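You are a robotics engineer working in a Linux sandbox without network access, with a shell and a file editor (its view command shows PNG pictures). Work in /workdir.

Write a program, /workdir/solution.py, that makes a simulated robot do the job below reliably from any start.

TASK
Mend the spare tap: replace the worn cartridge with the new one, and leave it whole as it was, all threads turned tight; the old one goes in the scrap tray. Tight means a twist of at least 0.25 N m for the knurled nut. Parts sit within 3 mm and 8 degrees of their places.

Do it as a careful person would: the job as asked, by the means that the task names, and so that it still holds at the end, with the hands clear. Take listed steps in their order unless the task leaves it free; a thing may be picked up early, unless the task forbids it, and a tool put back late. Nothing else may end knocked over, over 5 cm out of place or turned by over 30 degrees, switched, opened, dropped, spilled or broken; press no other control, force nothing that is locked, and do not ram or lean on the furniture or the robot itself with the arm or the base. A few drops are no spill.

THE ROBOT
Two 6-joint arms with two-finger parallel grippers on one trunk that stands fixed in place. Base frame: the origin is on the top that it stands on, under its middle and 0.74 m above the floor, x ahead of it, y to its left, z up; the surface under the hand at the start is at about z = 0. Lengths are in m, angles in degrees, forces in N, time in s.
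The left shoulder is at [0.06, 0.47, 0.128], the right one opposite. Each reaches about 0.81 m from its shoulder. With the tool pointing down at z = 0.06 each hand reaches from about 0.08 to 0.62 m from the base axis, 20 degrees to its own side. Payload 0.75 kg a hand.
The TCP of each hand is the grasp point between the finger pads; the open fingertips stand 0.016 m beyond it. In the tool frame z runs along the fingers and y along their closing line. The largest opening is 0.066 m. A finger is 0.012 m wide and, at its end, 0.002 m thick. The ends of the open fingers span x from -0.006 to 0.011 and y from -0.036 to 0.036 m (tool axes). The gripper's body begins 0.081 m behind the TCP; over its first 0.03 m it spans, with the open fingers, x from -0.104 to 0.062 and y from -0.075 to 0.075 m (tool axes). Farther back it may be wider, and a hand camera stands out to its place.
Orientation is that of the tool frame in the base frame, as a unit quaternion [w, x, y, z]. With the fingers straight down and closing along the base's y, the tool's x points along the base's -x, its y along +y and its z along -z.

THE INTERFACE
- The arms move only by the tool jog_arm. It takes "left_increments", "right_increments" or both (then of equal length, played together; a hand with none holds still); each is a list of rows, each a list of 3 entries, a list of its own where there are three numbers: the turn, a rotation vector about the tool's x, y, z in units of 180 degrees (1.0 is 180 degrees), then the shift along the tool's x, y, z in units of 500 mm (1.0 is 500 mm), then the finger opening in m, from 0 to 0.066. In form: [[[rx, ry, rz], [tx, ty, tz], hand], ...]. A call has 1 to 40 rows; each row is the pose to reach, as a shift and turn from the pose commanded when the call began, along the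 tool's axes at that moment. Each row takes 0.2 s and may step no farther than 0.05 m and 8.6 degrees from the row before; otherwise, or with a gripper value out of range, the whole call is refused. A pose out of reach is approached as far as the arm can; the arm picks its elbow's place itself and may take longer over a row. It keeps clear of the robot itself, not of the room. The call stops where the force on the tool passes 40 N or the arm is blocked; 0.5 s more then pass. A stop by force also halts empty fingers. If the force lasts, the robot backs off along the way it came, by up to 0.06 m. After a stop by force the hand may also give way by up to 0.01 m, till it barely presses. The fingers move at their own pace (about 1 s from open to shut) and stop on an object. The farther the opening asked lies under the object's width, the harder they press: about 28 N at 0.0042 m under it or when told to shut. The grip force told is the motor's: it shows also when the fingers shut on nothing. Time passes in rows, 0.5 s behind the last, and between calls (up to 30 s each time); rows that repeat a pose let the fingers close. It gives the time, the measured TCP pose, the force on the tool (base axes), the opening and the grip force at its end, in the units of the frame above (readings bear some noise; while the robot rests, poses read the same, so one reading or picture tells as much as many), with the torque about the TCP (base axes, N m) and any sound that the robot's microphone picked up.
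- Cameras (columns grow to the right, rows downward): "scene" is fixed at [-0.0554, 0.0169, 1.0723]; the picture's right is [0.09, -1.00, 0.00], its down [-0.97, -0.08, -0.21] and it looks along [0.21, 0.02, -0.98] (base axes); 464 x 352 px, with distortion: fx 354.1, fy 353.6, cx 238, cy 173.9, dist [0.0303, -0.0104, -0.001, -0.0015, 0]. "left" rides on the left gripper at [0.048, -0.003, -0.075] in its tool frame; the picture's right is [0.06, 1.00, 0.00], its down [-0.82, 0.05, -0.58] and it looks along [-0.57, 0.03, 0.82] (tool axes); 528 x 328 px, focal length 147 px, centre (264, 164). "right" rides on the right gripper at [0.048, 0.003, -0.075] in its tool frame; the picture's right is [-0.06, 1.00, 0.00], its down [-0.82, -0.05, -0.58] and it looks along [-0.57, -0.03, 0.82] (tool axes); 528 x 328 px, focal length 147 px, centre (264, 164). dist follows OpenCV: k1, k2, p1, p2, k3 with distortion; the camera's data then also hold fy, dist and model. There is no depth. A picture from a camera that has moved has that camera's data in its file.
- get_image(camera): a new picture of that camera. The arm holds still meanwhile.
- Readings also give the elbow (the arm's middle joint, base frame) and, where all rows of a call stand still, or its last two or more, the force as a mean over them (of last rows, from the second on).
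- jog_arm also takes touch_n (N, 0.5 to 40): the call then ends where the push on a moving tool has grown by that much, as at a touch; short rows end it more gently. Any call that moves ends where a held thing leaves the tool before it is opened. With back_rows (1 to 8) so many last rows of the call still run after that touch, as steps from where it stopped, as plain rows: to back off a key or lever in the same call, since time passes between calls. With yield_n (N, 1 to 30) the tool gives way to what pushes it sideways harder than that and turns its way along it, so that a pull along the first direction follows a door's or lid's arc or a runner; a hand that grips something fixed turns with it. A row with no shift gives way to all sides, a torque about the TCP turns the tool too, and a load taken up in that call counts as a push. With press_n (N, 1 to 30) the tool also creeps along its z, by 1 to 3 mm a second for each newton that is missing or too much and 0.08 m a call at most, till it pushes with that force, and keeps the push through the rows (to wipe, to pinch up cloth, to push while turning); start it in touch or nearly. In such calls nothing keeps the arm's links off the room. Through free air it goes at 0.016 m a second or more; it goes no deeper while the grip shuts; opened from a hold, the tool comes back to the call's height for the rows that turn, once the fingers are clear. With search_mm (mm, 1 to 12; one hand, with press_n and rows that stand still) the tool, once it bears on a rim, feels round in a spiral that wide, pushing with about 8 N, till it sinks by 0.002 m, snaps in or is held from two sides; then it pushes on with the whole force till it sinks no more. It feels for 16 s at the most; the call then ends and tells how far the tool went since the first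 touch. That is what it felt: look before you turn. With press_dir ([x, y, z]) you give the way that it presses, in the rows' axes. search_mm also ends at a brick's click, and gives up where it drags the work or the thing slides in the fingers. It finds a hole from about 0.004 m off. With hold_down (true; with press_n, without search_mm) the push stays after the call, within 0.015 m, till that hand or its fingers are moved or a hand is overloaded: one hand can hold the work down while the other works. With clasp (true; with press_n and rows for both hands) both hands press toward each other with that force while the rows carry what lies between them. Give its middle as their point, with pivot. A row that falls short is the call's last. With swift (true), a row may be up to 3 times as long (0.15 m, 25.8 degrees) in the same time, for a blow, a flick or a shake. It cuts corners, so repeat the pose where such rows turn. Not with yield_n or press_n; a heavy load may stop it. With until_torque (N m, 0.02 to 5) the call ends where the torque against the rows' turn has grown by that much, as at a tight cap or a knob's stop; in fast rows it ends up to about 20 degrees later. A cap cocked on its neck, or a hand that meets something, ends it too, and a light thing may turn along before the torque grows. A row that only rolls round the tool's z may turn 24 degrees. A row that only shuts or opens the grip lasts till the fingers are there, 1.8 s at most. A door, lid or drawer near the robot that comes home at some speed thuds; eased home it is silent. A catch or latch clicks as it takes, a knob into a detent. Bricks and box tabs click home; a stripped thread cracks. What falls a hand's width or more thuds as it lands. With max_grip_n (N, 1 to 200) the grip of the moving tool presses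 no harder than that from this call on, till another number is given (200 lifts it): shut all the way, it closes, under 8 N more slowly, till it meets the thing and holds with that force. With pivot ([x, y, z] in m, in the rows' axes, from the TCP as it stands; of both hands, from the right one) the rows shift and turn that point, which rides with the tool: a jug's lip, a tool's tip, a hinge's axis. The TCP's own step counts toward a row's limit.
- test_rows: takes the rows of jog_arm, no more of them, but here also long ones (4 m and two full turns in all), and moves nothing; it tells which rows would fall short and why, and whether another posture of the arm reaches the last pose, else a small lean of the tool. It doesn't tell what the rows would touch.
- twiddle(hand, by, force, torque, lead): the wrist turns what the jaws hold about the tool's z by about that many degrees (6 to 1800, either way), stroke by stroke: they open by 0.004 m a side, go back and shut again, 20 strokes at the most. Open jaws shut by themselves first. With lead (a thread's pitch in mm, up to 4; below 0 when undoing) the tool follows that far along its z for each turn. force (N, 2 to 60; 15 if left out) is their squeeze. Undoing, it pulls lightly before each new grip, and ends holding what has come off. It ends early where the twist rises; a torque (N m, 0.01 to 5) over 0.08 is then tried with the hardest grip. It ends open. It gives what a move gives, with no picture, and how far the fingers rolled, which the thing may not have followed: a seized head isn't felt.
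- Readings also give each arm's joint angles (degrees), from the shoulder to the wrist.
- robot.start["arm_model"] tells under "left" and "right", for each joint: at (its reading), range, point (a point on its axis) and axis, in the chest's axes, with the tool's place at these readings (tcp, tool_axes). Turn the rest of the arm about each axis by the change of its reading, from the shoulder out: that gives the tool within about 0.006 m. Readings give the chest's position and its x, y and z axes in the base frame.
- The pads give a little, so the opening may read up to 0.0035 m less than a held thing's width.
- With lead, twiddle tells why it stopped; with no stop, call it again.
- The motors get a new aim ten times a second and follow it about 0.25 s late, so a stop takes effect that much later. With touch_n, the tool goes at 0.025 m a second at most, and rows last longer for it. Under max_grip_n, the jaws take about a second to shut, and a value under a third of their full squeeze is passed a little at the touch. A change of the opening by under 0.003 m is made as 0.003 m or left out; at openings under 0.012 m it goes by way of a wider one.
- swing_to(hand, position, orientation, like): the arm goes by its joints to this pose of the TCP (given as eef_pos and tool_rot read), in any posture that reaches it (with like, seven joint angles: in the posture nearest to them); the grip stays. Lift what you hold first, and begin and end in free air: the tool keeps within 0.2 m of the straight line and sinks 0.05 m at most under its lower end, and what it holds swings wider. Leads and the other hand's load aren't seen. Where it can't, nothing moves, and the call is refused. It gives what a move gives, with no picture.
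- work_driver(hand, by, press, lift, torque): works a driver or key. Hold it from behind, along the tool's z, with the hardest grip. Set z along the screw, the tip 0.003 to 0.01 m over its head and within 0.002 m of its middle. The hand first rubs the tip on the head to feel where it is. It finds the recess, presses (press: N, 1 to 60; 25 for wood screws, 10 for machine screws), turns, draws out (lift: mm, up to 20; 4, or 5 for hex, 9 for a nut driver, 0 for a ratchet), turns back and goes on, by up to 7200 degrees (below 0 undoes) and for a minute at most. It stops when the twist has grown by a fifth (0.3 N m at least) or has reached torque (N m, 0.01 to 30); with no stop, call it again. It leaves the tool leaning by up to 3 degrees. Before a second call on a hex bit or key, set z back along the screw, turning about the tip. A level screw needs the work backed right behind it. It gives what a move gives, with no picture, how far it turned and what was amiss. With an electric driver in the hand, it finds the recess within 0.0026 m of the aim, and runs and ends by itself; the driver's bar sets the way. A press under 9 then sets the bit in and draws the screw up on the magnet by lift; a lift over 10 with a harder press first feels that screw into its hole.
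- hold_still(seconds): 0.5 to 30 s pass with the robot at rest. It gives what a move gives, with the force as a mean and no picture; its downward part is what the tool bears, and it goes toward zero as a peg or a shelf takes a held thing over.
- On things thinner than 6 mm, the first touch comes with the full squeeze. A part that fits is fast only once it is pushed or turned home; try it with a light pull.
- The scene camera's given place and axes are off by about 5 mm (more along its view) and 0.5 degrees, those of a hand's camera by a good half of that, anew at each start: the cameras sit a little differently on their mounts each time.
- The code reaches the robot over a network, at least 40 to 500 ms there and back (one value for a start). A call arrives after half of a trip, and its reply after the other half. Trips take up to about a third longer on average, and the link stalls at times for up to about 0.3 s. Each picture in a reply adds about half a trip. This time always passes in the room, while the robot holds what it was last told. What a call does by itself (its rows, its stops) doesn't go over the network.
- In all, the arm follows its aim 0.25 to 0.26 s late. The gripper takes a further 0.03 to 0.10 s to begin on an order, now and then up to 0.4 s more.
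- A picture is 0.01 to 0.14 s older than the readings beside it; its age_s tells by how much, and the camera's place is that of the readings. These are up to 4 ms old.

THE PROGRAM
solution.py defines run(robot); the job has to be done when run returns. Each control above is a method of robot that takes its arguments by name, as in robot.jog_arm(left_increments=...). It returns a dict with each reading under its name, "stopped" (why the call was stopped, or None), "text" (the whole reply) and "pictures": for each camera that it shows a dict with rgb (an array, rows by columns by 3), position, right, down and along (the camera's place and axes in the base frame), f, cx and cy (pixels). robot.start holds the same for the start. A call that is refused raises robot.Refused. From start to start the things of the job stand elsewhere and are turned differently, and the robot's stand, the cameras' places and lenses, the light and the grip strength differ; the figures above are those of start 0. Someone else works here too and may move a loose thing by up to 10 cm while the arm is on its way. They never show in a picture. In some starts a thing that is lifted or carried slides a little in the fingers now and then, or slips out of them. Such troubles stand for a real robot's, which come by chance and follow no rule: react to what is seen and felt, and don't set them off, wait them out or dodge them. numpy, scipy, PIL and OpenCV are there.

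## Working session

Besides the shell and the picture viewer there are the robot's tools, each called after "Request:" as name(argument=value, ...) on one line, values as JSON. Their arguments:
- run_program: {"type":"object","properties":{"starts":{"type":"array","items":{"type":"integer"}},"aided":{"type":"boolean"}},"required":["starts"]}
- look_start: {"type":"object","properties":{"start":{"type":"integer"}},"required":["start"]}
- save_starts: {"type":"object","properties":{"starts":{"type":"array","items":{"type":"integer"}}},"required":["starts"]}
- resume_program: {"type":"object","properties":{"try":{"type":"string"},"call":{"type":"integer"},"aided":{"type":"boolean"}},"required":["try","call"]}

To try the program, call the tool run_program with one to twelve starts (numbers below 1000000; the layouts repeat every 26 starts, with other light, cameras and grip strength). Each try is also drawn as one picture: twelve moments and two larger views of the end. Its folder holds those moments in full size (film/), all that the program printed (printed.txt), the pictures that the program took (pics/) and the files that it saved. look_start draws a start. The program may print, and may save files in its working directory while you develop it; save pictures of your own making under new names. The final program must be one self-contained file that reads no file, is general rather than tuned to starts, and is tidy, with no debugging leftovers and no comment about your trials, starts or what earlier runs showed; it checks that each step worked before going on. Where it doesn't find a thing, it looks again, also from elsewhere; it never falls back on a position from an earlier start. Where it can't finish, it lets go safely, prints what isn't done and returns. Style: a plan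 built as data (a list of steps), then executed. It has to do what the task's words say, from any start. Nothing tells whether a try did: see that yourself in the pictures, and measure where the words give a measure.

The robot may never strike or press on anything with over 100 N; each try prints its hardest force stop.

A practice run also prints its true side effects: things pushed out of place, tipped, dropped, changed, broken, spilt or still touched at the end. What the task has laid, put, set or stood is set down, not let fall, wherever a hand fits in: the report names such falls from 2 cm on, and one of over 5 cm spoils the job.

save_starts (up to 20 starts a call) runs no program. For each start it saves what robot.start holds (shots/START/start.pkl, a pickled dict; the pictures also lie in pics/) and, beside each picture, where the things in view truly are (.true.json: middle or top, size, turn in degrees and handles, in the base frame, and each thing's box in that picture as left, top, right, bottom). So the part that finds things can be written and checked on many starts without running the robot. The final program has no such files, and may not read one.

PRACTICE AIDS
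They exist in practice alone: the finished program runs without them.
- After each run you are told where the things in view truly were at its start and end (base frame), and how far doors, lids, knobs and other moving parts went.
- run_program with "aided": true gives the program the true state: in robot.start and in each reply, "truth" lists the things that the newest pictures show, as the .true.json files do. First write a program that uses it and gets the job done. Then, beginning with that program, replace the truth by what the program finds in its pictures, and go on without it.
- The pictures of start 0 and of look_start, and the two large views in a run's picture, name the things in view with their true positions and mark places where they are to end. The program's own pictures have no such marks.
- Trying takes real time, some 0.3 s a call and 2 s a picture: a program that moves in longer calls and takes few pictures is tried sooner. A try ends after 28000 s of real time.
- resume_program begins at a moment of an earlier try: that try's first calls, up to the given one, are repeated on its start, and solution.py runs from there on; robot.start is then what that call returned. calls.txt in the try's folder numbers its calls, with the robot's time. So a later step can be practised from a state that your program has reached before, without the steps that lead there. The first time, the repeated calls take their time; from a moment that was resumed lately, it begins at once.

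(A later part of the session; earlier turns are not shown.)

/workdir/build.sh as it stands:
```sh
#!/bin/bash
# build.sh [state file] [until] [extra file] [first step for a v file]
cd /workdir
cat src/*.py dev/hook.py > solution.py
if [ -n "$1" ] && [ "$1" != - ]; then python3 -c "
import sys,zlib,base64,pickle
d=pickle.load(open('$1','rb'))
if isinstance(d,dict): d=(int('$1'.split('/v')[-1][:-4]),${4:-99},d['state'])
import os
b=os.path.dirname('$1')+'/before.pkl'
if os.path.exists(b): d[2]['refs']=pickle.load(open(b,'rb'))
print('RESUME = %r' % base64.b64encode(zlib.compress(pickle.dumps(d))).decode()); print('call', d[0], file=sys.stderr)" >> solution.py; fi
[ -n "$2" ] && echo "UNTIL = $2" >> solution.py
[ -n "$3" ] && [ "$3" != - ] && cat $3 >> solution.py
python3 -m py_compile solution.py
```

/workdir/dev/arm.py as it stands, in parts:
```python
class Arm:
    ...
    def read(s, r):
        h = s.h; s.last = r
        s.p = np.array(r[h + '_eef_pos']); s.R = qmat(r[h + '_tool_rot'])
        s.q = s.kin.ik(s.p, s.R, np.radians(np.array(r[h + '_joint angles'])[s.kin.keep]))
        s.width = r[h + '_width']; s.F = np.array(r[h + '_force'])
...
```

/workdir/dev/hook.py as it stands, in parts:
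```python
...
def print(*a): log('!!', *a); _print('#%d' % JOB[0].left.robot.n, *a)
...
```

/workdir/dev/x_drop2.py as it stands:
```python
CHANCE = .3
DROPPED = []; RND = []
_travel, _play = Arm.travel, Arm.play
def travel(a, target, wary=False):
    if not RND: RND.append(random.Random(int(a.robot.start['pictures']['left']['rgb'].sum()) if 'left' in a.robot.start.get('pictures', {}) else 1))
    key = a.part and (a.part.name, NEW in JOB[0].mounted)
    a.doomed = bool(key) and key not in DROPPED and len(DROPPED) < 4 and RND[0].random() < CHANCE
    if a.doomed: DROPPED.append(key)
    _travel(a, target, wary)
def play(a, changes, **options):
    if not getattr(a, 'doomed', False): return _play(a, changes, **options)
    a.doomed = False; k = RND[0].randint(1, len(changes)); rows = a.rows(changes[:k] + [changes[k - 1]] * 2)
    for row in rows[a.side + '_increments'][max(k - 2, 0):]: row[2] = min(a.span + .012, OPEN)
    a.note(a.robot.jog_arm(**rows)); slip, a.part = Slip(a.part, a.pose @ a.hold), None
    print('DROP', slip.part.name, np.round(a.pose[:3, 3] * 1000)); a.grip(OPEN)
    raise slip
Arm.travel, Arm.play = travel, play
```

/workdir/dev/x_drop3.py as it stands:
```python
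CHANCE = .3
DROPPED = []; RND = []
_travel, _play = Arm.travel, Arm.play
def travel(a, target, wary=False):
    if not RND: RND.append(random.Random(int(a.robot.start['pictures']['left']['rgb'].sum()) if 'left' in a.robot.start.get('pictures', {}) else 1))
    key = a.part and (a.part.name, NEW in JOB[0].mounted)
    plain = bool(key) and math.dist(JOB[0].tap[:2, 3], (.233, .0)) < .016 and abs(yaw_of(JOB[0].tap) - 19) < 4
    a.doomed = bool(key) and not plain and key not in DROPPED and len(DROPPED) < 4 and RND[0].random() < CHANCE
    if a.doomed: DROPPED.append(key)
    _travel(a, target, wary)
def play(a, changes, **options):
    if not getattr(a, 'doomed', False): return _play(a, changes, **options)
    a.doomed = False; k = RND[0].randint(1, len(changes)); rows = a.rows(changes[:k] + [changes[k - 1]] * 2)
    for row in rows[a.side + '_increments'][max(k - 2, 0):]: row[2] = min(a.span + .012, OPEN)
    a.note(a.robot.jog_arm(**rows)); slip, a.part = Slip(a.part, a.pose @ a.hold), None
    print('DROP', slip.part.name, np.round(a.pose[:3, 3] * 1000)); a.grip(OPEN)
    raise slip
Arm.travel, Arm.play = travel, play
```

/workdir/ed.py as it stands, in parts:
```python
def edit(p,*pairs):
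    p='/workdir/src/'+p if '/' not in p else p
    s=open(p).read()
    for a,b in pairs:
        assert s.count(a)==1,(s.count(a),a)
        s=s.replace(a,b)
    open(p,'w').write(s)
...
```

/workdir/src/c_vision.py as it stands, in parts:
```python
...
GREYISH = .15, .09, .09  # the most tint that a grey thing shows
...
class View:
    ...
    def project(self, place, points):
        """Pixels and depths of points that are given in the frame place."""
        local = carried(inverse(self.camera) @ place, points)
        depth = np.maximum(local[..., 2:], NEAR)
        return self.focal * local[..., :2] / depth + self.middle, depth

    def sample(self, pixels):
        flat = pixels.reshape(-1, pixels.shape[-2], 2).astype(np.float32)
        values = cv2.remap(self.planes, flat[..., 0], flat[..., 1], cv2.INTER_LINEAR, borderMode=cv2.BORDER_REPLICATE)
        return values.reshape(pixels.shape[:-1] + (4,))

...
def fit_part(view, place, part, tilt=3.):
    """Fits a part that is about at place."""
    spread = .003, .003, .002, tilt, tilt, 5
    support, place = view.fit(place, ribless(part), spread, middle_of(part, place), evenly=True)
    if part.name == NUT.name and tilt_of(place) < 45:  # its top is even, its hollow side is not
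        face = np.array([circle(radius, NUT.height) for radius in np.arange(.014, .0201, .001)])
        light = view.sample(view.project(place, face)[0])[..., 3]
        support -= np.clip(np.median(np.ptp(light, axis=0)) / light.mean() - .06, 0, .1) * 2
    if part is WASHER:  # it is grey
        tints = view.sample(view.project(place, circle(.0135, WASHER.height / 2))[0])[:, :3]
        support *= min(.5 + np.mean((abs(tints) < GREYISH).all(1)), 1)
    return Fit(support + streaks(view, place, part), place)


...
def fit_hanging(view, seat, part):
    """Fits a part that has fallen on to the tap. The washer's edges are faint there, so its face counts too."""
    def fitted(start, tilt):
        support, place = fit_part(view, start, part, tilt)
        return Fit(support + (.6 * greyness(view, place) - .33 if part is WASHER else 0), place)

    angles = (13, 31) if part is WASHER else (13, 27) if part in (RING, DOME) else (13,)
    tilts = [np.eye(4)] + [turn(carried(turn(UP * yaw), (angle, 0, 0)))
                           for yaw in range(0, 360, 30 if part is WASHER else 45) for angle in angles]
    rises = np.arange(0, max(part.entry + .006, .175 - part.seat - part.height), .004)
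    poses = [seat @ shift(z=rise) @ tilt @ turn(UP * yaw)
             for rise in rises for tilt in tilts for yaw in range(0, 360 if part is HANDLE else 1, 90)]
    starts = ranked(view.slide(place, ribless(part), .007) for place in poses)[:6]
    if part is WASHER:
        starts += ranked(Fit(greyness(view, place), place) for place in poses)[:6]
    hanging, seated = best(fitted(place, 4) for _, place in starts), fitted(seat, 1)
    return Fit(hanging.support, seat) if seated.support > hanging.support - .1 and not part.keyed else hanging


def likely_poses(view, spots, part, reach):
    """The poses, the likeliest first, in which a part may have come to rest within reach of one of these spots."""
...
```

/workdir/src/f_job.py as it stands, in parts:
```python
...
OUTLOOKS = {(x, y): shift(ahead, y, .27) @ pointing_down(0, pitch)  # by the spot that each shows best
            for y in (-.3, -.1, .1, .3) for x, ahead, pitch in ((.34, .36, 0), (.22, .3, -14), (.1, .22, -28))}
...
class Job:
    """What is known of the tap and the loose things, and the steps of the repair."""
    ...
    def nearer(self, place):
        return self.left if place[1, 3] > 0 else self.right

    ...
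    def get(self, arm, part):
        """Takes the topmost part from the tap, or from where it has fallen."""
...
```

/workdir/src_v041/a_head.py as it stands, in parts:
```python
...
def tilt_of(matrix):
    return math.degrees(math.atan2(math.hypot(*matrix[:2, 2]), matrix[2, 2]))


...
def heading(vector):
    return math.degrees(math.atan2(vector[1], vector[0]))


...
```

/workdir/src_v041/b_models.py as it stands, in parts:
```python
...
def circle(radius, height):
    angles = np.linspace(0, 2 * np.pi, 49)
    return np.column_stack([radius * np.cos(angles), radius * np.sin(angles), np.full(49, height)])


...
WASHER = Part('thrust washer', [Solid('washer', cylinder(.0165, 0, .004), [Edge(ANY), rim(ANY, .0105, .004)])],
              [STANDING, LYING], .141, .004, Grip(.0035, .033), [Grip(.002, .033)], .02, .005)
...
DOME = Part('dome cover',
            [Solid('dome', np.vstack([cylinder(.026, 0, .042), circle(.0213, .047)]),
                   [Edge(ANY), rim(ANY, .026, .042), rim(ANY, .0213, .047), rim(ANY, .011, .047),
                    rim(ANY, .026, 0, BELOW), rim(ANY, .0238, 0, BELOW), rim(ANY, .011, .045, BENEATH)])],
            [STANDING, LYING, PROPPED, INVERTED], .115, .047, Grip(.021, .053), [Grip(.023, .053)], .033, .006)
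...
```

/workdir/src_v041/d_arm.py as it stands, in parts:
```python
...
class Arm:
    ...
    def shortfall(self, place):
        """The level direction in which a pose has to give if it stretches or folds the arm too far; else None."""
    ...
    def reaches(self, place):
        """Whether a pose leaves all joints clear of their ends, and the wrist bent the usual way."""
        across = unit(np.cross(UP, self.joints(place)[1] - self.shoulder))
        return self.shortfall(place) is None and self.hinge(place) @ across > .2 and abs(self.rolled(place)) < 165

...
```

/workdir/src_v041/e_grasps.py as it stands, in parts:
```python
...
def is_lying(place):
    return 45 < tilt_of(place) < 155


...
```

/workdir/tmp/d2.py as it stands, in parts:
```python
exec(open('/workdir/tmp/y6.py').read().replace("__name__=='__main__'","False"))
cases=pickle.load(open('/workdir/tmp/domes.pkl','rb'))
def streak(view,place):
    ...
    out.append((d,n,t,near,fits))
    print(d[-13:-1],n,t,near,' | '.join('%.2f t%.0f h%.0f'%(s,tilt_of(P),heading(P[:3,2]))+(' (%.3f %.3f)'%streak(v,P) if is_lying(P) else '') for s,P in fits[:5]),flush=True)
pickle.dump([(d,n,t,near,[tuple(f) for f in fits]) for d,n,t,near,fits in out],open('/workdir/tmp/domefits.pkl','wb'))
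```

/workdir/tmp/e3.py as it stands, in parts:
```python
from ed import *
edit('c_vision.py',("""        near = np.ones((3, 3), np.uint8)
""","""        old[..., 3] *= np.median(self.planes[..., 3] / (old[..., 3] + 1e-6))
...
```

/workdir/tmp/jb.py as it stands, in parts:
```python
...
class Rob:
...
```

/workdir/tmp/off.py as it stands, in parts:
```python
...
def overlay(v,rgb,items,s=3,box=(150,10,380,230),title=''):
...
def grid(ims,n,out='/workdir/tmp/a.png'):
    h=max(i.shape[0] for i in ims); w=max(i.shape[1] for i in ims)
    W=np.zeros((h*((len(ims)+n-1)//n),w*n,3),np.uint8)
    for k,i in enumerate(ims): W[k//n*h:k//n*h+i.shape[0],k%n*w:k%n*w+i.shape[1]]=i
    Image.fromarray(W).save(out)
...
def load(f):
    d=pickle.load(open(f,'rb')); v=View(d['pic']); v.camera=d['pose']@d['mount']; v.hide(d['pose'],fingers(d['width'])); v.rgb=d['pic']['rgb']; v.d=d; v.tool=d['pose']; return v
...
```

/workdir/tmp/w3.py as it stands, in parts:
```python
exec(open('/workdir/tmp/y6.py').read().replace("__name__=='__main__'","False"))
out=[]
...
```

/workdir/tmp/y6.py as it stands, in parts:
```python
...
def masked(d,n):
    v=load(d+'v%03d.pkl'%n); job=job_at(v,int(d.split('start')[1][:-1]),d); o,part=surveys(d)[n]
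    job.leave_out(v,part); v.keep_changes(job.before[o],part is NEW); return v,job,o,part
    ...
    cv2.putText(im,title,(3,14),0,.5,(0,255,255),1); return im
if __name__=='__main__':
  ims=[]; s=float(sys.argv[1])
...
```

```bash
cd /workdir && export OMP_NUM_THREADS=1 OPENBLAS_NUM_THREADS=1; cat > tmp/e1.py <<'E'
from ed import *
edit('c_vision.py',
("""    rises = np.arange(0, max(part.entry + .006, .175 - part.seat - part.height), .004)
""","""    rises = np.arange(0, .018 if part is WASHER else max(part.entry + .006, .175 - part.seat - part.height), .004)
"""),
("""    if part is WASHER:  # it is grey
""","""    if part is WASHER:  # it is grey, and seldom stays on its edge
"""),
("""(abs(tints) < GREYISH).all(1)), 1)
""","""(abs(tints) < GREYISH).all(1)), 1) - .15 * is_lying(place)
"""))
E
python3 -c "exec(open('tmp/e1.py').read())"; cat > tmp/d3.py <<'E'
exec(open('/workdir/tmp/y6.py').read().replace("__name__=='__main__'","False"))
cases=pickle.load(open('/workdir/tmp/domes.pkl','rb')); ims=[]; seen={}
for d,n,c,t,f in cases:
    near=c is not None and np.linalg.norm((c-f)[:2])<.04
    if not near or t<20: continue
    key=(d,tuple(c.round(2)),t); seen[key]=seen.get(key,0)+1
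    if seen[key]>1: continue
    v=load(d+'v%03d.pkl'%n)
    fits=likely_poses(v,[np.r_[f[:2],.002]],DOME,.03)[:8]
    print(d[-13:-1],n,t,' | '.join('%.2f t%.0f h%.0f'%(s,tilt_of(P),heading(P[:3,2])) for s,P in fits[:4]),flush=True)
    p=v.project(np.eye(4),[f])[0][0]; half=45; x=int(np.clip(p[0],half,528-half)); y=int(np.clip(p[1],half,328-half))
    im=overlay(v,v.rgb,[(fits[0].pose,DOME.solids)],3,(x-half,y-half,x+half,y+half),d[-4:-1]+':%d t%d'%(n,t))
    a,b=((v.project(fits[0].pose,[[0,0,0],[0,0,.047]])[0]-[x-half,y-half])*3).astype(int); cv2.arrowedLine(im,tuple(a),tuple(b),(255,0,0),1); ims.append(im)
grid(ims,6)
E
timeout 300 python3 tmp/d3.py
```

```text
037_start106 335 180 0.71 t179 h92 | 0.55 t94 h-86 | 0.55 t137 h107 | 0.55 t1 h78
037_start106 1073 90 0.74 t90 h-89 | 0.72 t86 h94 | 0.34 t135 h84 | 0.28 t2 h-15
037_start113 145 180 0.72 t179 h142 | 0.47 t91 h122 | 0.46 t4 h24 | 0.34 t92 h-43
037_start113 937 90 0.97 t88 h-27 | 0.97 t88 h-27 | 0.72 t89 h154 | 0.44 t132 h152
037_start114 170 178 0.56 t179 h6 | 0.54 t89 h180 | 0.53 t138 h169 | 0.51 t2 h93
037_start115 139 180 0.72 t178 h27 | 0.63 t2 h56 | 0.57 t89 h2 | 0.54 t134 h26
039_start121 170 90 0.75 t86 h74 | 0.71 t93 h-105 | 0.38 t177 h157 | 0.37 t140 h124
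039_start123 1061 90 0.81 t90 h110 | 0.71 t89 h116 | 0.64 t89 h-69 | 0.59 t89 h-72
039_start123 1165 180 0.75 t179 h3 | 0.59 t142 h-3 | 0.50 t2 h114 | 0.44 t90 h-140
039_start123 1272 90 0.70 t91 h89 | 0.67 t88 h-91 | 0.45 t90 h-89 | 0.43 t92 h96
039_start124 145 90 0.86 t92 h-139 | 0.74 t89 h41 | 0.38 t131 h141 | 0.36 t135 h84
039_start124 1028 89 0.76 t89 h-31 | 0.58 t87 h-25 | 0.54 t94 h153 | 0.43 t93 h147
041_start142 178 159 0.63 t176 h-40 | 0.52 t139 h-25 | 0.47 t134 h13 | 0.46 t6 h-121
041_start142 786 90 0.78 t89 h84 | 0.77 t89 h-97 | 0.41 t135 h84 | 0.30 t2 h-49
041_start142 826 180 0.77 t177 h43 | 0.60 t137 h-8 | 0.59 t87 h-16 | 0.55 t2 h-12
041_start142 909 90 0.67 t90 h29 | 0.61 t95 h-145 | 0.34 t133 h-44 | 0.29 t176 h3
041_start142 942 90 0.69 t88 h17 | 0.43 t91 h-158 | 0.30 t133 h-31 | 0.28 t179 h3
041_start142 978 90 0.65 t89 h13 | 0.47 t90 h-169 | 0.27 t3 h-172 | 0.25 t133 h14
041_start148 909 180 0.85 t179 h-105 | 0.73 t85 h3 | 0.62 t92 h-22 | 0.61 t139 h-10
041_start148 953 90 0.74 t89 h-32 | 0.67 t91 h148 | 0.37 t178 h98 | 0.37 t134 h11
041_start148 993 90 0.81 t90 h-1 | 0.62 t94 h-176 | 0.37 t178 h161 | 0.36 t137 h-44
041_start149 777 90 0.97 t95 h88 | 0.71 t89 h-92 | 0.41 t136 h80 | 0.38 t134 h-31
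```

View /workdir/tmp/a.png

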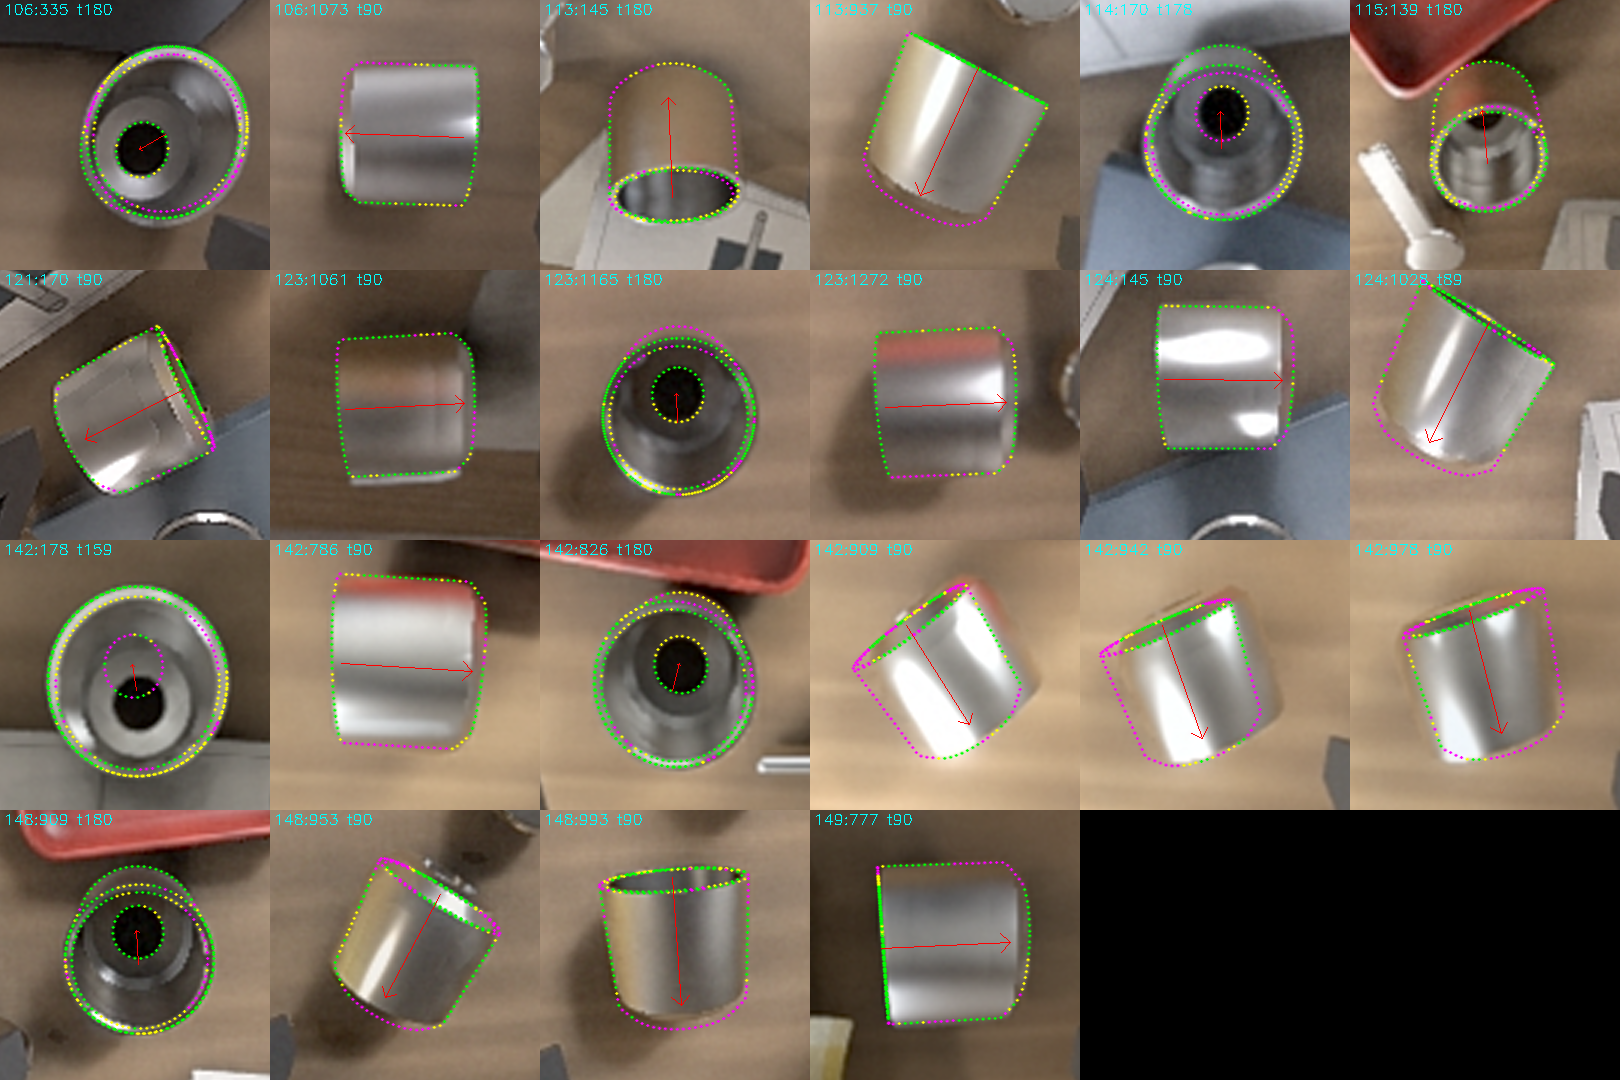

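```bash
cd /workdir && sed "s/RND\[0\].random() < CHANCE/RND[0].random() < (.4 if a.part in (DOME, WASHER) else .12)/; s/len(DROPPED) < 4/len(DROPPED) < 3/" dev/x_drop2.py > dev/x_drop3.py && awk 'length>120' src/*.py; ./build.sh - 99 dev/x_drop3.py && export OMP_NUM_THREADS=1 && timeout 100 python3 tmp/z7.py | tail -5; cat > tmp/o1.py <<'E'
exec(open('/workdir/tmp/y6.py').read().replace("__name__=='__main__'","False"))
job=Job(Rob(3))
for o,p in OUTLOOKS.items(): a=job.nearer(p); print(o,a.side,a.reaches(p),a.shortfall(p))
E
python3 tmp/o1.py | tail -3
```

```text
    planes = view.sample(view.project(place, np.vstack([circle(radius, WASHER.height) for radius in (.0122, .0148)]))[0])
0.85 [ 235.01    9.64  161.27] 29.99363595791326 -143.20524757659467 [243.84  16.97  -1.14] 0.6853032112121582
0.3 0.4 0.6 0.4 0.3 0.3 0.5 0.6 0.5 0.5 0.7 0.5 [ 315.00 -157.00  122.00] pitch 9.923125453217428e-15 yaw 0.0
[ 346.00 -204.00  122.00] pitch 9.923125453217428e-15 yaw 0.0
[ 347.96 -190.00  114.76] pitch 20.00000000000001 yaw 0.0
[  57.56 -136.13   93.93] pitch 40.00000000000001 yaw -269.5819934607881
(0.1, 0.3) left True None
(0.46, -0.45) right True None
(0.46, 0.45) left True None
```

```bash
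cd /workdir && cat > tmp/e1.py <<'E'
from ed import *
edit('c_vision.py',("""    planes = view.sample(view.project(place, np.vstack([circle(radius, WASHER.height) for radius in (.0122, .0148)]))[0])
""","""    face = np.vstack([circle(radius, WASHER.height) for radius in (.0122, .0148)])
    planes = view.sample(view.project(place, face)[0])
"""))
E
python3 -c "exec(open('tmp/e1.py').read())"; ./build.sh - 99 dev/x_drop3.py; cp -r src src_v042; echo ok
```

```text
ok
```

Request:
run_program(starts=[142,144,148,151,152,153,154,155,156,157,158,159], aided=true)

```text
start 142: the program ran to its end; ended at 1012 s after 879 calls; force stops 0; side effects: none; picture: runs/042_start142/film.png
truly, at the start (base frame, m): spare tap middle [0.142, -0.124, 0.067], turned -92.0 degrees; new cartridge middle [0.094, 0.108, 0.041], turned -105.0 degrees; mixer handle middle [0.141, -0.124, 0.177], turned -92.0 degrees; dome cover middle [0.172, -0.126, 0.139], turned -92.0 degrees; scrap tray top [0.174, -0.319, 0.004], turned -100.0 degrees; scrap tray middle [0.174, -0.319, 0.013], turned -100.0 degrees; leaflet middle [0.457, -0.089, 0.133], turned -92.0 degrees; napkin middle [0.373, -0.633, 0.027], its own corners [[0.411, -0.631, 0.006], [0.45, -0.694, 0.025], [0.287, -0.762, 0.007], [0.294, -0.514, 0.044]], 36% lying open; linen basket middle [0.37, -0.655, 0.033], turned -90.0 degrees
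truly, at the end (base frame, m): spare tap middle [0.143, -0.125, 0.067], turned -93.0 degrees; new cartridge middle [0.171, -0.126, 0.144], turned -94.0 degrees; limiter ring middle [0.172, -0.127, 0.152], turned -90.0 degrees; mixer handle middle [0.141, -0.124, 0.177], turned -94.0 degrees; dome cover middle [0.172, -0.127, 0.139], turned -138.0 degrees; worn cartridge middle [0.174, -0.315, 0.041], turned -107.0 degrees; scrap tray top [0.174, -0.319, 0.004], turned -100.0 degrees; scrap tray middle [0.174, -0.319, 0.013], turned -100.0 degrees; napkin middle [0.373, -0.633, 0.027], its own corners [[0.411, -0.631, 0.006], [0.45, -0.694, 0.025], [0.287, -0.762, 0.007], [0.294, -0.514, 0.044]], 36% lying open; linen basket middle [0.37, -0.655, 0.033], turned -90.0 degrees; parts tray middle [0.154, 0.154, 0.006], turned -105.0 degrees; leaflet middle [0.457, -0.089, 0.133], turned -92.0 degrees
#182 DROP limiter ring [ 227.0 -100.0  248.0]
#183 take off the limiter ring: the limiter ring has left the fingers
#337 DROP thrust washer [ 337.0 -308.0  241.0]
#338 take off the thrust washer: the thrust washer has left the fingers
#522 DROP thrust washer [ 242.0 -205.0  244.0]
#523 put on the thrust washer: the thrust washer has left the fingers
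END 879 clock 1012

start 144: the program ran to its end; ended at 1263 s after 998 calls; force stops 0; side effects: none; picture: runs/042_start144/film.png
truly, at the start (base frame, m): spare tap middle [0.2, -0.033, 0.067], turned -110.0 degrees; new cartridge middle [0.063, 0.205, 0.041], turned -125.0 degrees; mixer handle middle [0.199, -0.033, 0.177], turned -110.0 degrees; dome cover middle [0.228, -0.043, 0.139], turned -110.0 degrees; scrap tray top [0.126, -0.23, 0.004], turned -66.0 degrees; scrap tray middle [0.126, -0.23, 0.013], turned -66.0 degrees; leaflet middle [0.458, 0.021, 0.133], turned -93.0 degrees; napkin middle [0.373, -0.533, 0.027], its own corners [[0.411, -0.531, 0.006], [0.45, -0.594, 0.025], [0.287, -0.662, 0.007], [0.294, -0.414, 0.044]], 36% lying open; parts tray middle [0.136, 0.228, 0.006], turned -125.0 degrees
truly, at the end (base frame, m): spare tap middle [0.2, -0.033, 0.067], turned -110.0 degrees; thrust washer middle [0.228, -0.043, 0.143], turned 40.0 degrees; limiter ring middle [0.228, -0.044, 0.152], turned -111.0 degrees; mixer handle middle [0.199, -0.032, 0.177], turned -110.0 degrees; dome cover middle [0.228, -0.043, 0.139], turned -80.0 degrees; worn cartridge middle [0.127, -0.227, 0.041], turned -109.0 degrees; scrap tray top [0.126, -0.23, 0.004], turned -66.0 degrees; napkin middle [0.373, -0.533, 0.027], its own corners [[0.411, -0.531, 0.006], [0.45, -0.594, 0.025], [0.287, -0.662, 0.007], [0.294, -0.414, 0.044]], 36% lying open; linen basket middle [0.37, -0.555, 0.033], turned -90.0 degrees; scrap tray middle [0.126, -0.23, 0.013], turned -66.0 degrees; parts tray middle [0.136, 0.228, 0.006], turned -125.0 degrees; leaflet middle [0.458, 0.021, 0.133], turned -93.0 degrees
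#139 DROP dome cover [229.0 -40.0 241.0]
#140 take off the dome cover: the dome cover has left the fingers
#345 DROP thrust washer [229.0 -40.0 244.0]
#346 take off the thrust washer: the thrust washer has left the fingers
#518 put on the thrust washer: the thrust washer has left the fingers
#590 put on the thrust washer: there is no way to take the thrust washer
END 998 clock 1262

start 148: the program ran to its end; ended at 1552 s after 1330 calls; force stops 0; side effects: none; picture: runs/042_start148/film.png
truly, at the start (base frame, m): spare tap middle [0.154, -0.036, 0.067], turned -88.0 degrees; new cartridge middle [0.078, 0.166, 0.041], turned -113.0 degrees; mixer handle middle [0.153, -0.036, 0.177], turned -88.0 degrees; dome cover middle [0.183, -0.035, 0.139], turned -88.0 degrees; scrap tray top [0.137, -0.245, 0.004], turned -90.0 degrees; leaflet middle [0.442, -0.056, 0.133], turned -101.0 degrees; scrap tray middle [0.137, -0.245, 0.013], turned -90.0 degrees; parts tray middle [0.144, 0.203, 0.006], turned -113.0 degrees
truly, at the end (base frame, m): spare tap middle [0.154, -0.036, 0.067], turned -88.0 degrees; mixer handle middle [0.152, -0.037, 0.177], turned -87.0 degrees; dome cover middle [0.183, -0.035, 0.139], turned 91.0 degrees; worn cartridge middle [0.133, -0.253, 0.041], turned -93.0 degrees; scrap tray top [0.136, -0.245, 0.004], turned -90.0 degrees; napkin middle [0.372, -0.583, 0.027], its own corners [[0.411, -0.581, 0.006], [0.45, -0.644, 0.025], [0.287, -0.713, 0.006], [0.294, -0.468, 0.042]], 36% lying open; linen basket middle [0.37, -0.605, 0.033], turned -90.0 degrees; scrap tray middle [0.136, -0.245, 0.013], turned -90.0 degrees; parts tray middle [0.144, 0.203, 0.006], turned -113.0 degrees; leaflet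 middle [0.442, -0.056, 0.133], turned -101.0 degrees
#137 DROP dome cover [208.0 -83.0 242.0]
#138 take off the dome cover: the dome cover has left the fingers
#497 put on the thrust washer: the thrust washer has left the fingers
#520 put on the thrust washer: the fingers did not get the thrust washer
#610 put on the thrust washer: the fingers did not get the thrust washer
#698 put on the thrust washer: the fingers did not get the thrust washer
#754 put on the thrust washer: the thrust washer is not to be seen
#993 DROP dome cover [ 261.0 -282.0  180.0]
#994 put on the dome cover: the dome cover has left the fingers
END 1330 clock 1552

start 151: the program ran to its end; ended at 1235 s after 871 calls; force stops 0; side effects: none; picture: runs/042_start151/film.png
truly, at the start (base frame, m): spare tap middle [0.216, -0.004, 0.067], turned -75.0 degrees; new cartridge middle [0.101, 0.183, 0.041], turned -93.0 degrees; mixer handle middle [0.215, -0.004, 0.177], turned -75.0 degrees; dome cover middle [0.245, 0.004, 0.139], turned -75.0 degrees; scrap tray top [0.146, -0.182, 0.004], turned -83.0 degrees; leaflet middle [0.453, 0.008, 0.133], turned -87.0 degrees; scrap tray middle [0.146, -0.182, 0.013], turned -83.0 degrees; parts tray middle [0.15, 0.241, 0.006], turned -93.0 degrees
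truly, at the end (base frame, m): spare tap middle [0.22, 0.0, 0.067], turned -70.0 degrees; mixer handle middle [0.219, 0.0, 0.177], turned -72.0 degrees; dome cover middle [0.248, 0.01, 0.139], turned -71.0 degrees; worn cartridge middle [0.142, -0.187, 0.041], turned -70.0 degrees; scrap tray top [0.146, -0.182, 0.004], turned -83.0 degrees; napkin middle [0.373, -0.533, 0.027], its own corners [[0.411, -0.531, 0.006], [0.45, -0.594, 0.025], [0.287, -0.662, 0.007], [0.294, -0.414, 0.044]], 36% lying open; linen basket middle [0.37, -0.555, 0.033], turned -90.0 degrees; parts tray middle [0.15, 0.241, 0.006], turned -92.0 degrees; scrap tray middle [0.146, -0.182, 0.013], turned -83.0 degrees
#92 DROP mixer handle [297.0 172.0 238.0]
#93 take off the mixer handle: the mixer handle has left the fingers
#113 take off the mixer handle: the fingers met something on their way to the mixer handle
#181 DROP dome cover [255.0  51.0 236.0]
#182 take off the dome cover: the dome cover has left the fingers
END 871 clock 1234

start 152: the program ran to its end; ended at 1864 s after 1451 calls; force stops 0; side effects: none; picture: runs/042_start152/film.png
truly, at the start (base frame, m): spare tap middle [0.204, -0.037, 0.067], turned -77.0 degrees; new cartridge middle [0.115, 0.189, 0.041], turned -106.0 degrees; mixer handle middle [0.203, -0.037, 0.177], turned -77.0 degrees; dome cover middle [0.233, -0.03, 0.139], turned -77.0 degrees; scrap tray top [0.133, -0.24, 0.004], turned -104.0 degrees; leaflet middle [0.434, -0.024, 0.133], turned -93.0 degrees; scrap tray middle [0.133, -0.24, 0.013], turned -104.0 degrees; parts tray middle [0.176, 0.234, 0.006], turned -106.0 degrees; napkin middle [0.373, -0.533, 0.027], its own corners [[0.411, -0.531, 0.006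], [0.45, -0.594, 0.025], [0.287, -0.662, 0.007], [0.294, -0.414, 0.044]], 36% lying open
truly, at the end (base frame, m): spare tap middle [0.204, -0.037, 0.067], turned -77.0 degrees; new cartridge middle [0.232, -0.03, 0.144], turned -79.0 degrees; limiter ring middle [0.442, -0.354, 0.004], turned 1.0 degrees; mixer handle middle [0.25, -0.292, 0.012], turned -88.0 degrees; knurled nut middle [0.233, -0.03, 0.135], turned -33.0 degrees; dome cover middle [0.261, -0.162, 0.024], turned -89.0 degrees; worn cartridge middle [0.126, -0.235, 0.041], turned -73.0 degrees; napkin middle [0.373, -0.533, 0.027], its own corners [[0.411, -0.531, 0.006], [0.45, -0.594, 0.025], [0.287, -0.662, 0.007], [0.294, -0.414, 0.044]], 36% lying open; linen basket middle [0.37, -0.555, 0.033], turned -90.0 degrees; scrap tray middle [0.133, -0.242, 0.013], turned -105.0 degrees; leaflet middle [0.434, -0.024, 0.133], turned -93.0 degrees; parts tray middle [0.176, 0.234, 0.006], turned -106.0 degrees
#566 put on the thrust washer: the fingers did not get the thrust washer
#593 DROP thrust washer [ 324.0 -146.0  248.0]
#594 put on the thrust washer: the thrust washer has left the fingers
#779 DROP limiter ring [237.0 -34.0 249.0]
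#780 put on the limiter ring: the limiter ring has left the fingers
#874 put on the limiter ring: the limiter ring is not as it seemed
#969 put on the limiter ring: the fingers did not get the limiter ring
#1028 put on the limiter ring: the limiter ring is not as it seemed
#1112 put on the limiter ring: the fingers did not get the limiter ring
#1198 put on the limiter ring: the fingers did not get the limiter ring
#1271 put on the limiter ring: the fingers met something on their way to the limiter ring
#1341 put on the limiter ring: the fingers met something on their way to the limiter ring
^^^^^^
RuntimeError: call cap

END 1451 clock 1864

start 153: the program ran to its end; ended at 1004 s after 846 calls; force stops 0; side effects: none; picture: runs/042_start153/film.png
truly, at the start (base frame, m): spare tap middle [0.227, 0.028, 0.067], turned -84.0 degrees; new cartridge middle [0.126, 0.178, 0.041], turned -88.0 degrees; mixer handle middle [0.226, 0.028, 0.177], turned -84.0 degrees; dome cover middle [0.257, 0.031, 0.139], turned -84.0 degrees; scrap tray top [0.144, -0.208, 0.004], turned -99.0 degrees; leaflet middle [0.453, -0.01, 0.133], turned -90.0 degrees; scrap tray middle [0.144, -0.208, 0.013], turned -99.0 degrees; parts tray middle [0.17, 0.24, 0.006], turned -88.0 degrees
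truly, at the end (base frame, m): spare tap middle [0.229, 0.029, 0.067], turned -82.0 degrees; mixer handle middle [0.227, 0.029, 0.177], turned -83.0 degrees; dome cover middle [0.258, 0.033, 0.139], turned 123.0 degrees; worn cartridge middle [0.142, -0.208, 0.041], turned -80.0 degrees; scrap tray top [0.144, -0.208, 0.004], turned -99.0 degrees; napkin middle [0.372, -0.533, 0.027], its own corners [[0.411, -0.531, 0.006], [0.45, -0.594, 0.025], [0.287, -0.662, 0.007], [0.294, -0.414, 0.044]], 36% lying open; linen basket middle [0.37, -0.555, 0.033], turned -90.0 degrees; parts tray middle [0.169, 0.24, 0.006], turned -88.0 degrees; scrap tray middle [0.144, -0.208, 0.013], turned -99.0 degrees
#136 DROP dome cover [288.0  72.0 236.0]
#137 take off the dome cover: the dome cover has left the fingers
#690 DROP dome cover [352.0 185.0 248.0]
#691 put on the dome cover: the dome cover has left the fingers
END 846 clock 1004

start 154: the program ran to its end; ended at 1099 s after 898 calls; force stops 0; side effects: none; picture: runs/042_start154/film.png
truly, at the start (base frame, m): spare tap middle [0.225, -0.04, 0.067], turned -80.0 degrees; new cartridge middle [0.078, 0.164, 0.041], turned -108.0 degrees; mixer handle middle [0.224, -0.041, 0.177], turned -80.0 degrees; dome cover middle [0.255, -0.035, 0.139], turned -80.0 degrees; scrap tray top [0.139, -0.224, 0.004], turned -77.0 degrees; scrap tray middle [0.139, -0.224, 0.013], turned -77.0 degrees; napkin middle [0.372, -0.533, 0.027], its own corners [[0.411, -0.531, 0.006], [0.45, -0.594, 0.025], [0.287, -0.662, 0.007], [0.294, -0.414, 0.044]], 36% lying open; leaflet middle [0.454, 0.012, 0.133], turned -87.0 degrees; linen basket middle [0.37, -0.555, 0.033], turned -90.0 degrees; parts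 tray middle [0.14, 0.208, 0.006], turned -108.0 degrees
truly, at the end (base frame, m): spare tap middle [0.226, -0.041, 0.067], turned -80.0 degrees; new cartridge middle [0.254, -0.035, 0.144], turned -80.0 degrees; thrust washer middle [0.254, -0.035, 0.143], turned -80.0 degrees; limiter ring middle [0.255, -0.035, 0.152], turned -80.0 degrees; mixer handle middle [0.225, -0.041, 0.177], turned -80.0 degrees; knurled nut middle [0.255, -0.036, 0.135], turned -22.0 degrees; dome cover middle [0.255, -0.036, 0.139], turned -16.0 degrees; worn cartridge middle [0.136, -0.217, 0.041], turned -73.0 degrees; scrap tray top [0.139, -0.224, 0.004], turned -77.0 degrees; napkin middle [0.372, -0.533, 0.027], its own corners [[0.411, -0.531, 0.006], [0.45, -0.594, 0.025], [0.287, -0.662, 0.007], [0.294, -0.414, 0.044]], 36% lying open; linen basket middle [0.37, -0.555, 0.033], turned -90.0 degrees; scrap tray middle [0.139, -0.224, 0.013], turned -77.0 degrees; parts tray middle [0.14, 0.208, 0.006], turned -108.0 degrees
#138 DROP dome cover [258.0 -37.0 247.0]
#139 take off the dome cover: the dome cover has left the fingers
#348 take off the thrust washer: the thrust washer does not come to rest where it should
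#716 DROP dome cover [ 255.0 -109.0  248.0]
#717 put on the dome cover: the dome cover has left the fingers
END 898 clock 1099

start 155: the program ran to its end; ended at 1221 s after 965 calls; force stops 0; side effects: none; picture: runs/042_start155/film.png
truly, at the start (base frame, m): spare tap middle [0.181, -0.03, 0.067], turned -94.0 degrees; new cartridge middle [0.093, 0.196, 0.041], turned -90.0 degrees; mixer handle middle [0.18, -0.03, 0.177], turned -94.0 degrees; dome cover middle [0.21, -0.032, 0.139], turned -94.0 degrees; scrap tray top [0.145, -0.202, 0.004], turned -100.0 degrees; scrap tray middle [0.145, -0.202, 0.013], turned -100.0 degrees; leaflet middle [0.435, 0.013, 0.133], turned -96.0 degrees; napkin middle [0.372, -0.533, 0.027], its own corners [[0.411, -0.531, 0.006], [0.45, -0.594, 0.025], [0.287, -0.662, 0.007], [0.294, -0.414, 0.044]], 36% lying open; linen basket middle [0.37, -0.555, 0.033], turned -90.0 degrees; parts tray middle [0.139, 0.256, 0.006], turned -90.0 degrees
truly, at the end (base frame, m): spare tap middle [0.181, -0.03, 0.067], turned -94.0 degrees; new cartridge middle [0.209, -0.032, 0.144], turned -94.0 degrees; limiter ring middle [0.21, -0.032, 0.152], turned -94.0 degrees; mixer handle middle [0.179, -0.03, 0.177], turned -94.0 degrees; dome cover middle [0.21, -0.032, 0.139], turned -48.0 degrees; worn cartridge middle [0.138, -0.202, 0.041], turned -92.0 degrees; scrap tray top [0.141, -0.209, 0.004], turned -101.0 degrees; napkin middle [0.372, -0.533, 0.027], its own corners [[0.411, -0.531, 0.006], [0.45, -0.594, 0.025], [0.287, -0.662, 0.007], [0.294, -0.414, 0.044]], 36% lying open; linen basket middle [0.37, -0.555, 0.033], turned -90.0 degrees; parts tray middle [0.139, 0.256, 0.006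], turned -90.0 degrees; scrap tray middle [0.141, -0.209, 0.013], turned -101.0 degrees; leaflet middle [0.435, 0.013, 0.133], turned -96.0 degrees
#137 DROP dome cover [ 229.0 -142.0  244.0]
#138 take off the dome cover: the dome cover has left the fingers
#709 DROP dome cover [ 346.0 -309.0  249.0]
#710 put on the dome cover: the dome cover has left the fingers
END 965 clock 1220

start 156: the program ran to its end; ended at 1250 s after 887 calls; force stops 0; side effects: none; picture: runs/042_start156/film.png
truly, at the start (base frame, m): spare tap middle [0.225, -0.034, 0.067], turned -106.0 degrees; new cartridge middle [0.124, 0.138, 0.041], turned -79.0 degrees; mixer handle middle [0.224, -0.034, 0.177], turned -106.0 degrees; dome cover middle [0.254, -0.043, 0.139], turned -106.0 degrees; scrap tray top [0.131, -0.227, 0.004], turned -89.0 degrees; scrap tray middle [0.131, -0.227, 0.013], turned -89.0 degrees; leaflet middle [0.457, 0.027, 0.133], turned -86.0 degrees; parts tray middle [0.158, 0.206, 0.006], turned -79.0 degrees; napkin middle [0.372, -0.533, 0.027], its own corners [[0.411, -0.531, 0.006], [0.45, -0.594, 0.025], [0.287, -0.662, 0.007], [0.294, -0.414, 0.044]], 36% lying open
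truly, at the end (base frame, m): spare tap middle [0.225, -0.034, 0.067], turned -107.0 degrees; new cartridge middle [0.253, -0.042, 0.144], turned -107.0 degrees; mixer handle middle [0.224, -0.033, 0.177], turned -107.0 degrees; knurled nut middle [0.254, -0.043, 0.135], turned -80.0 degrees; dome cover middle [0.254, -0.043, 0.139], turned -105.0 degrees; worn cartridge middle [0.129, -0.219, 0.041], turned -96.0 degrees; napkin middle [0.372, -0.533, 0.027], its own corners [[0.411, -0.531, 0.006], [0.45, -0.594, 0.025], [0.287, -0.662, 0.007], [0.294, -0.414, 0.044]], 36% lying open; linen basket middle [0.37, -0.555, 0.033], turned -90.0 degrees; parts tray middle [0.158, 0.206, 0.006], turned -79.0 degrees; scrap tray middle [0.131, -0.227, 0.013], turned -89.0 degrees; leaflet middle [0.457, 0.027, 0.133], turned -86.0 degrees
#139 DROP dome cover [258.0 -97.0 238.0]
#140 take off the dome cover: the dome cover has left the fingers
#344 DROP thrust washer [ 278.0 -148.0  241.0]
#345 take off the thrust washer: the thrust washer has left the fingers
#474 DROP new cartridge [158.0  92.0 250.0]
#475 put in the new cartridge: the new cartridge has left the fingers
END 887 clock 1250

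start 157: the program ran to its end; ended at 1227 s after 1001 calls; force stops 0; side effects: none; picture: runs/042_start157/film.png
truly, at the start (base frame, m): spare tap middle [0.207, -0.062, 0.067], turned -105.0 degrees; new cartridge middle [0.128, 0.138, 0.041], turned -76.0 degrees; mixer handle middle [0.205, -0.062, 0.177], turned -105.0 degrees; dome cover middle [0.235, -0.07, 0.139], turned -105.0 degrees; scrap tray top [0.175, -0.256, 0.004], turned -83.0 degrees; scrap tray middle [0.175, -0.256, 0.013], turned -83.0 degrees; napkin middle [0.373, -0.583, 0.027], its own corners [[0.411, -0.581, 0.006], [0.45, -0.644, 0.025], [0.287, -0.712, 0.007], [0.294, -0.464, 0.044]], 36% lying open; linen basket middle [0.37, -0.605, 0.033], turned -90.0 degrees; leaflet middle [0.449, -0.065, 0.133], turned -85.0 degrees; parts tray middle [0.159, 0.207, 0.006], turned -76.0 degrees
truly, at the end (base frame, m): spare tap middle [0.207, -0.063, 0.067], turned -106.0 degrees; mixer handle middle [0.206, -0.064, 0.177], turned -104.0 degrees; dome cover middle [0.236, -0.071, 0.139], turned -59.0 degrees; worn cartridge middle [0.175, -0.252, 0.041], turned -109.0 degrees; scrap tray top [0.175, -0.256, 0.004], turned -83.0 degrees; napkin middle [0.373, -0.583, 0.027], its own corners [[0.411, -0.581, 0.006], [0.45, -0.644, 0.025], [0.287, -0.712, 0.007], [0.294, -0.464, 0.044]], 36% lying open; scrap tray middle [0.175, -0.256, 0.013], turned -83.0 degrees; linen basket middle [0.37, -0.605, 0.033], turned -90.0 degrees; parts tray middle [0.159, 0.207, 0.006], turned -76.0 degrees; leaflet middle [0.449, -0.065, 0.133], turned -85.0 degrees
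#138 DROP dome cover [ 257.0 -117.0  244.0]
#139 take off the dome cover: the dome cover has left the fingers
#208 DROP limiter ring [ 298.0 -192.0  238.0]
#209 take off the limiter ring: the limiter ring has left the fingers
END 1001 clock 1227

start 158: the program ran to its end; ended at 1572 s after 1104 calls; force stops 0; side effects: none; picture: runs/042_start158/film.png
truly, at the start (base frame, m): spare tap middle [0.164, 0.009, 0.067], turned -89.0 degrees; new cartridge middle [0.077, 0.242, 0.041], turned -112.0 degrees; mixer handle middle [0.163, 0.009, 0.177], turned -89.0 degrees; dome cover middle [0.194, 0.01, 0.139], turned -89.0 degrees; scrap tray top [0.123, -0.176, 0.004], turned -91.0 degrees; leaflet middle [0.454, 0.023, 0.133], turned -88.0 degrees; scrap tray middle [0.123, -0.176, 0.013], turned -91.0 degrees; parts tray middle [0.142, 0.28, 0.006], turned -112.0 degrees; napkin middle [0.373, -0.483, 0.027], its own corners [[0.411, -0.481, 0.006], [0.45, -0.544, 0.025], [0.287, -0.612, 0.007], [0.294, -0.364, 0.044]], 36% lying open
truly, at the end (base frame, m): spare tap middle [0.164, 0.009, 0.067], turned -89.0 degrees; new cartridge middle [0.076, 0.242, 0.041], turned -112.0 degrees; thrust washer middle [0.409, 0.336, 0.026], turned -87.0 degrees; limiter ring middle [0.322, 0.288, 0.004], turned -90.0 degrees; mixer handle middle [0.381, 0.335, 0.012], turned -89.0 degrees; knurled nut middle [0.305, 0.365, 0.013], turned -36.0 degrees; dome cover middle [0.271, 0.225, 0.027], turned -58.0 degrees; worn cartridge middle [0.193, 0.01, 0.144], turned -89.0 degrees; scrap tray top [0.123, -0.176, 0.004], turned -91.0 degrees; napkin middle [0.373, -0.483, 0.027], its own corners [[0.411, -0.481, 0.006], [0.45, -0.544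, 0.025], [0.287, -0.612, 0.007], [0.294, -0.364, 0.044]], 36% lying open; linen basket middle [0.37, -0.505, 0.033], turned -90.0 degrees; parts tray middle [0.142, 0.28, 0.006], turned -112.0 degrees; scrap tray middle [0.123, -0.176, 0.013], turned -91.0 degrees; leaflet middle [0.454, 0.023, 0.133], turned -88.0 degrees
#141 DROP dome cover [269.0 186.0 236.0]
#142 take off the dome cover: the dome cover has left the fingers
#162 take off the dome cover: the left arm did not get to where it was sent
#170 take off the dome cover: the left arm did not get to where it was sent
#178 take off the dome cover: the left arm did not get to where it was sent
#381 DROP thrust washer [301.0 192.0 239.0]
#382 take off the thrust washer: the thrust washer has left the fingers
#438 take off the thrust washer: the thrust washer is not to be seen
#491 take off the thrust washer: the thrust washer is not to be seen
#544 take off the thrust washer: the thrust washer is not to be seen
#597 take off the thrust washer: the thrust washer is not to be seen
#653 take off the thrust washer: the thrust washer is not to be seen
#712 take off the thrust washer: the thrust washer is not to be seen
#811 take off the thrust washer: the thrust washer was hemmed in
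#892 take off the thrust washer: the fingers met something on their way to the thrust washer
#974 take off the thrust washer: the thrust washer is not as it seemed
#1039 take off the thrust washer: the thrust washer is not as it seemed
#1102 take off the thrust washer: the right arm did not get to where it was sent
#1102 GAVE UP
END 1104 clock 1572

start 159: the program ran to its end; ended at 558 s after 372 calls; force stops 0; side effects: none; picture: runs/042_start159/film.png
truly, at the start (base frame, m): spare tap middle [0.2, -0.023, 0.067], turned -71.0 degrees; new cartridge middle [0.101, 0.158, 0.041], turned -96.0 degrees; mixer handle middle [0.199, -0.023, 0.177], turned -71.0 degrees; dome cover middle [0.228, -0.013, 0.139], turned -71.0 degrees; scrap tray top [0.139, -0.219, 0.004], turned -101.0 degrees; leaflet middle [0.444, -0.019, 0.133], turned -91.0 degrees; scrap tray middle [0.139, -0.219, 0.013], turned -101.0 degrees; parts tray middle [0.153, 0.213, 0.006], turned -96.0 degrees
truly, at the end (base frame, m): spare tap middle [0.2, -0.023, 0.067], turned -71.0 degrees; new cartridge middle [0.101, 0.158, 0.041], turned -96.0 degrees; thrust washer middle [0.228, -0.013, 0.143], turned -71.0 degrees; limiter ring middle [0.135, -0.114, 0.004], turned -89.0 degrees; mixer handle middle [0.293, -0.22, 0.012], turned -118.0 degrees; knurled nut middle [0.177, -0.403, 0.013], turned 16.0 degrees; dome cover middle [0.276, -0.165, 0.024], turned -88.0 degrees; worn cartridge middle [0.227, -0.013, 0.144], turned -71.0 degrees; scrap tray top [0.139, -0.219, 0.004], turned -101.0 degrees; napkin middle [0.375, -0.535, 0.026], its own corners [[0.414, -0.533, 0.006], [0.453, -0.595, 0.025], [0.289, -0.665, 0.006], [0.297, -0.416, 0.044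]], 36% lying open; linen basket middle [0.373, -0.557, 0.033], turned -90.0 degrees; parts tray middle [0.153, 0.213, 0.006], turned -96.0 degrees; scrap tray middle [0.139, -0.219, 0.013], turned -101.0 degrees; leaflet middle [0.444, -0.019, 0.133], turned -91.0 degrees
#263 DROP knurled nut [ 263.0 -311.0  238.0]
#264 take off the knurled nut: the knurled nut has left the fingers
#280 take off the knurled nut: the fingers met something on their way to the knurled nut
#288 take off the knurled nut: the right arm did not get to where it was sent
#306 take off the knurled nut: the fingers met something on their way to the knurled nut
#314 take off the knurled nut: the right arm did not get to where it was sent
#322 take off the knurled nut: the right arm did not get to where it was sent
#330 take off the knurled nut: the right arm did not get to where it was sent
#338 take off the knurled nut: the right arm did not get to where it was sent
#346 take off the knurled nut: the right arm did not get to where it was sent
#354 take off the knurled nut: the right arm did not get to where it was sent
#362 take off the knurled nut: the right arm did not get to where it was sent
#370 take off the knurled nut: the right arm did not get to where it was sent
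#370 GAVE UP
END 372 clock 558
```

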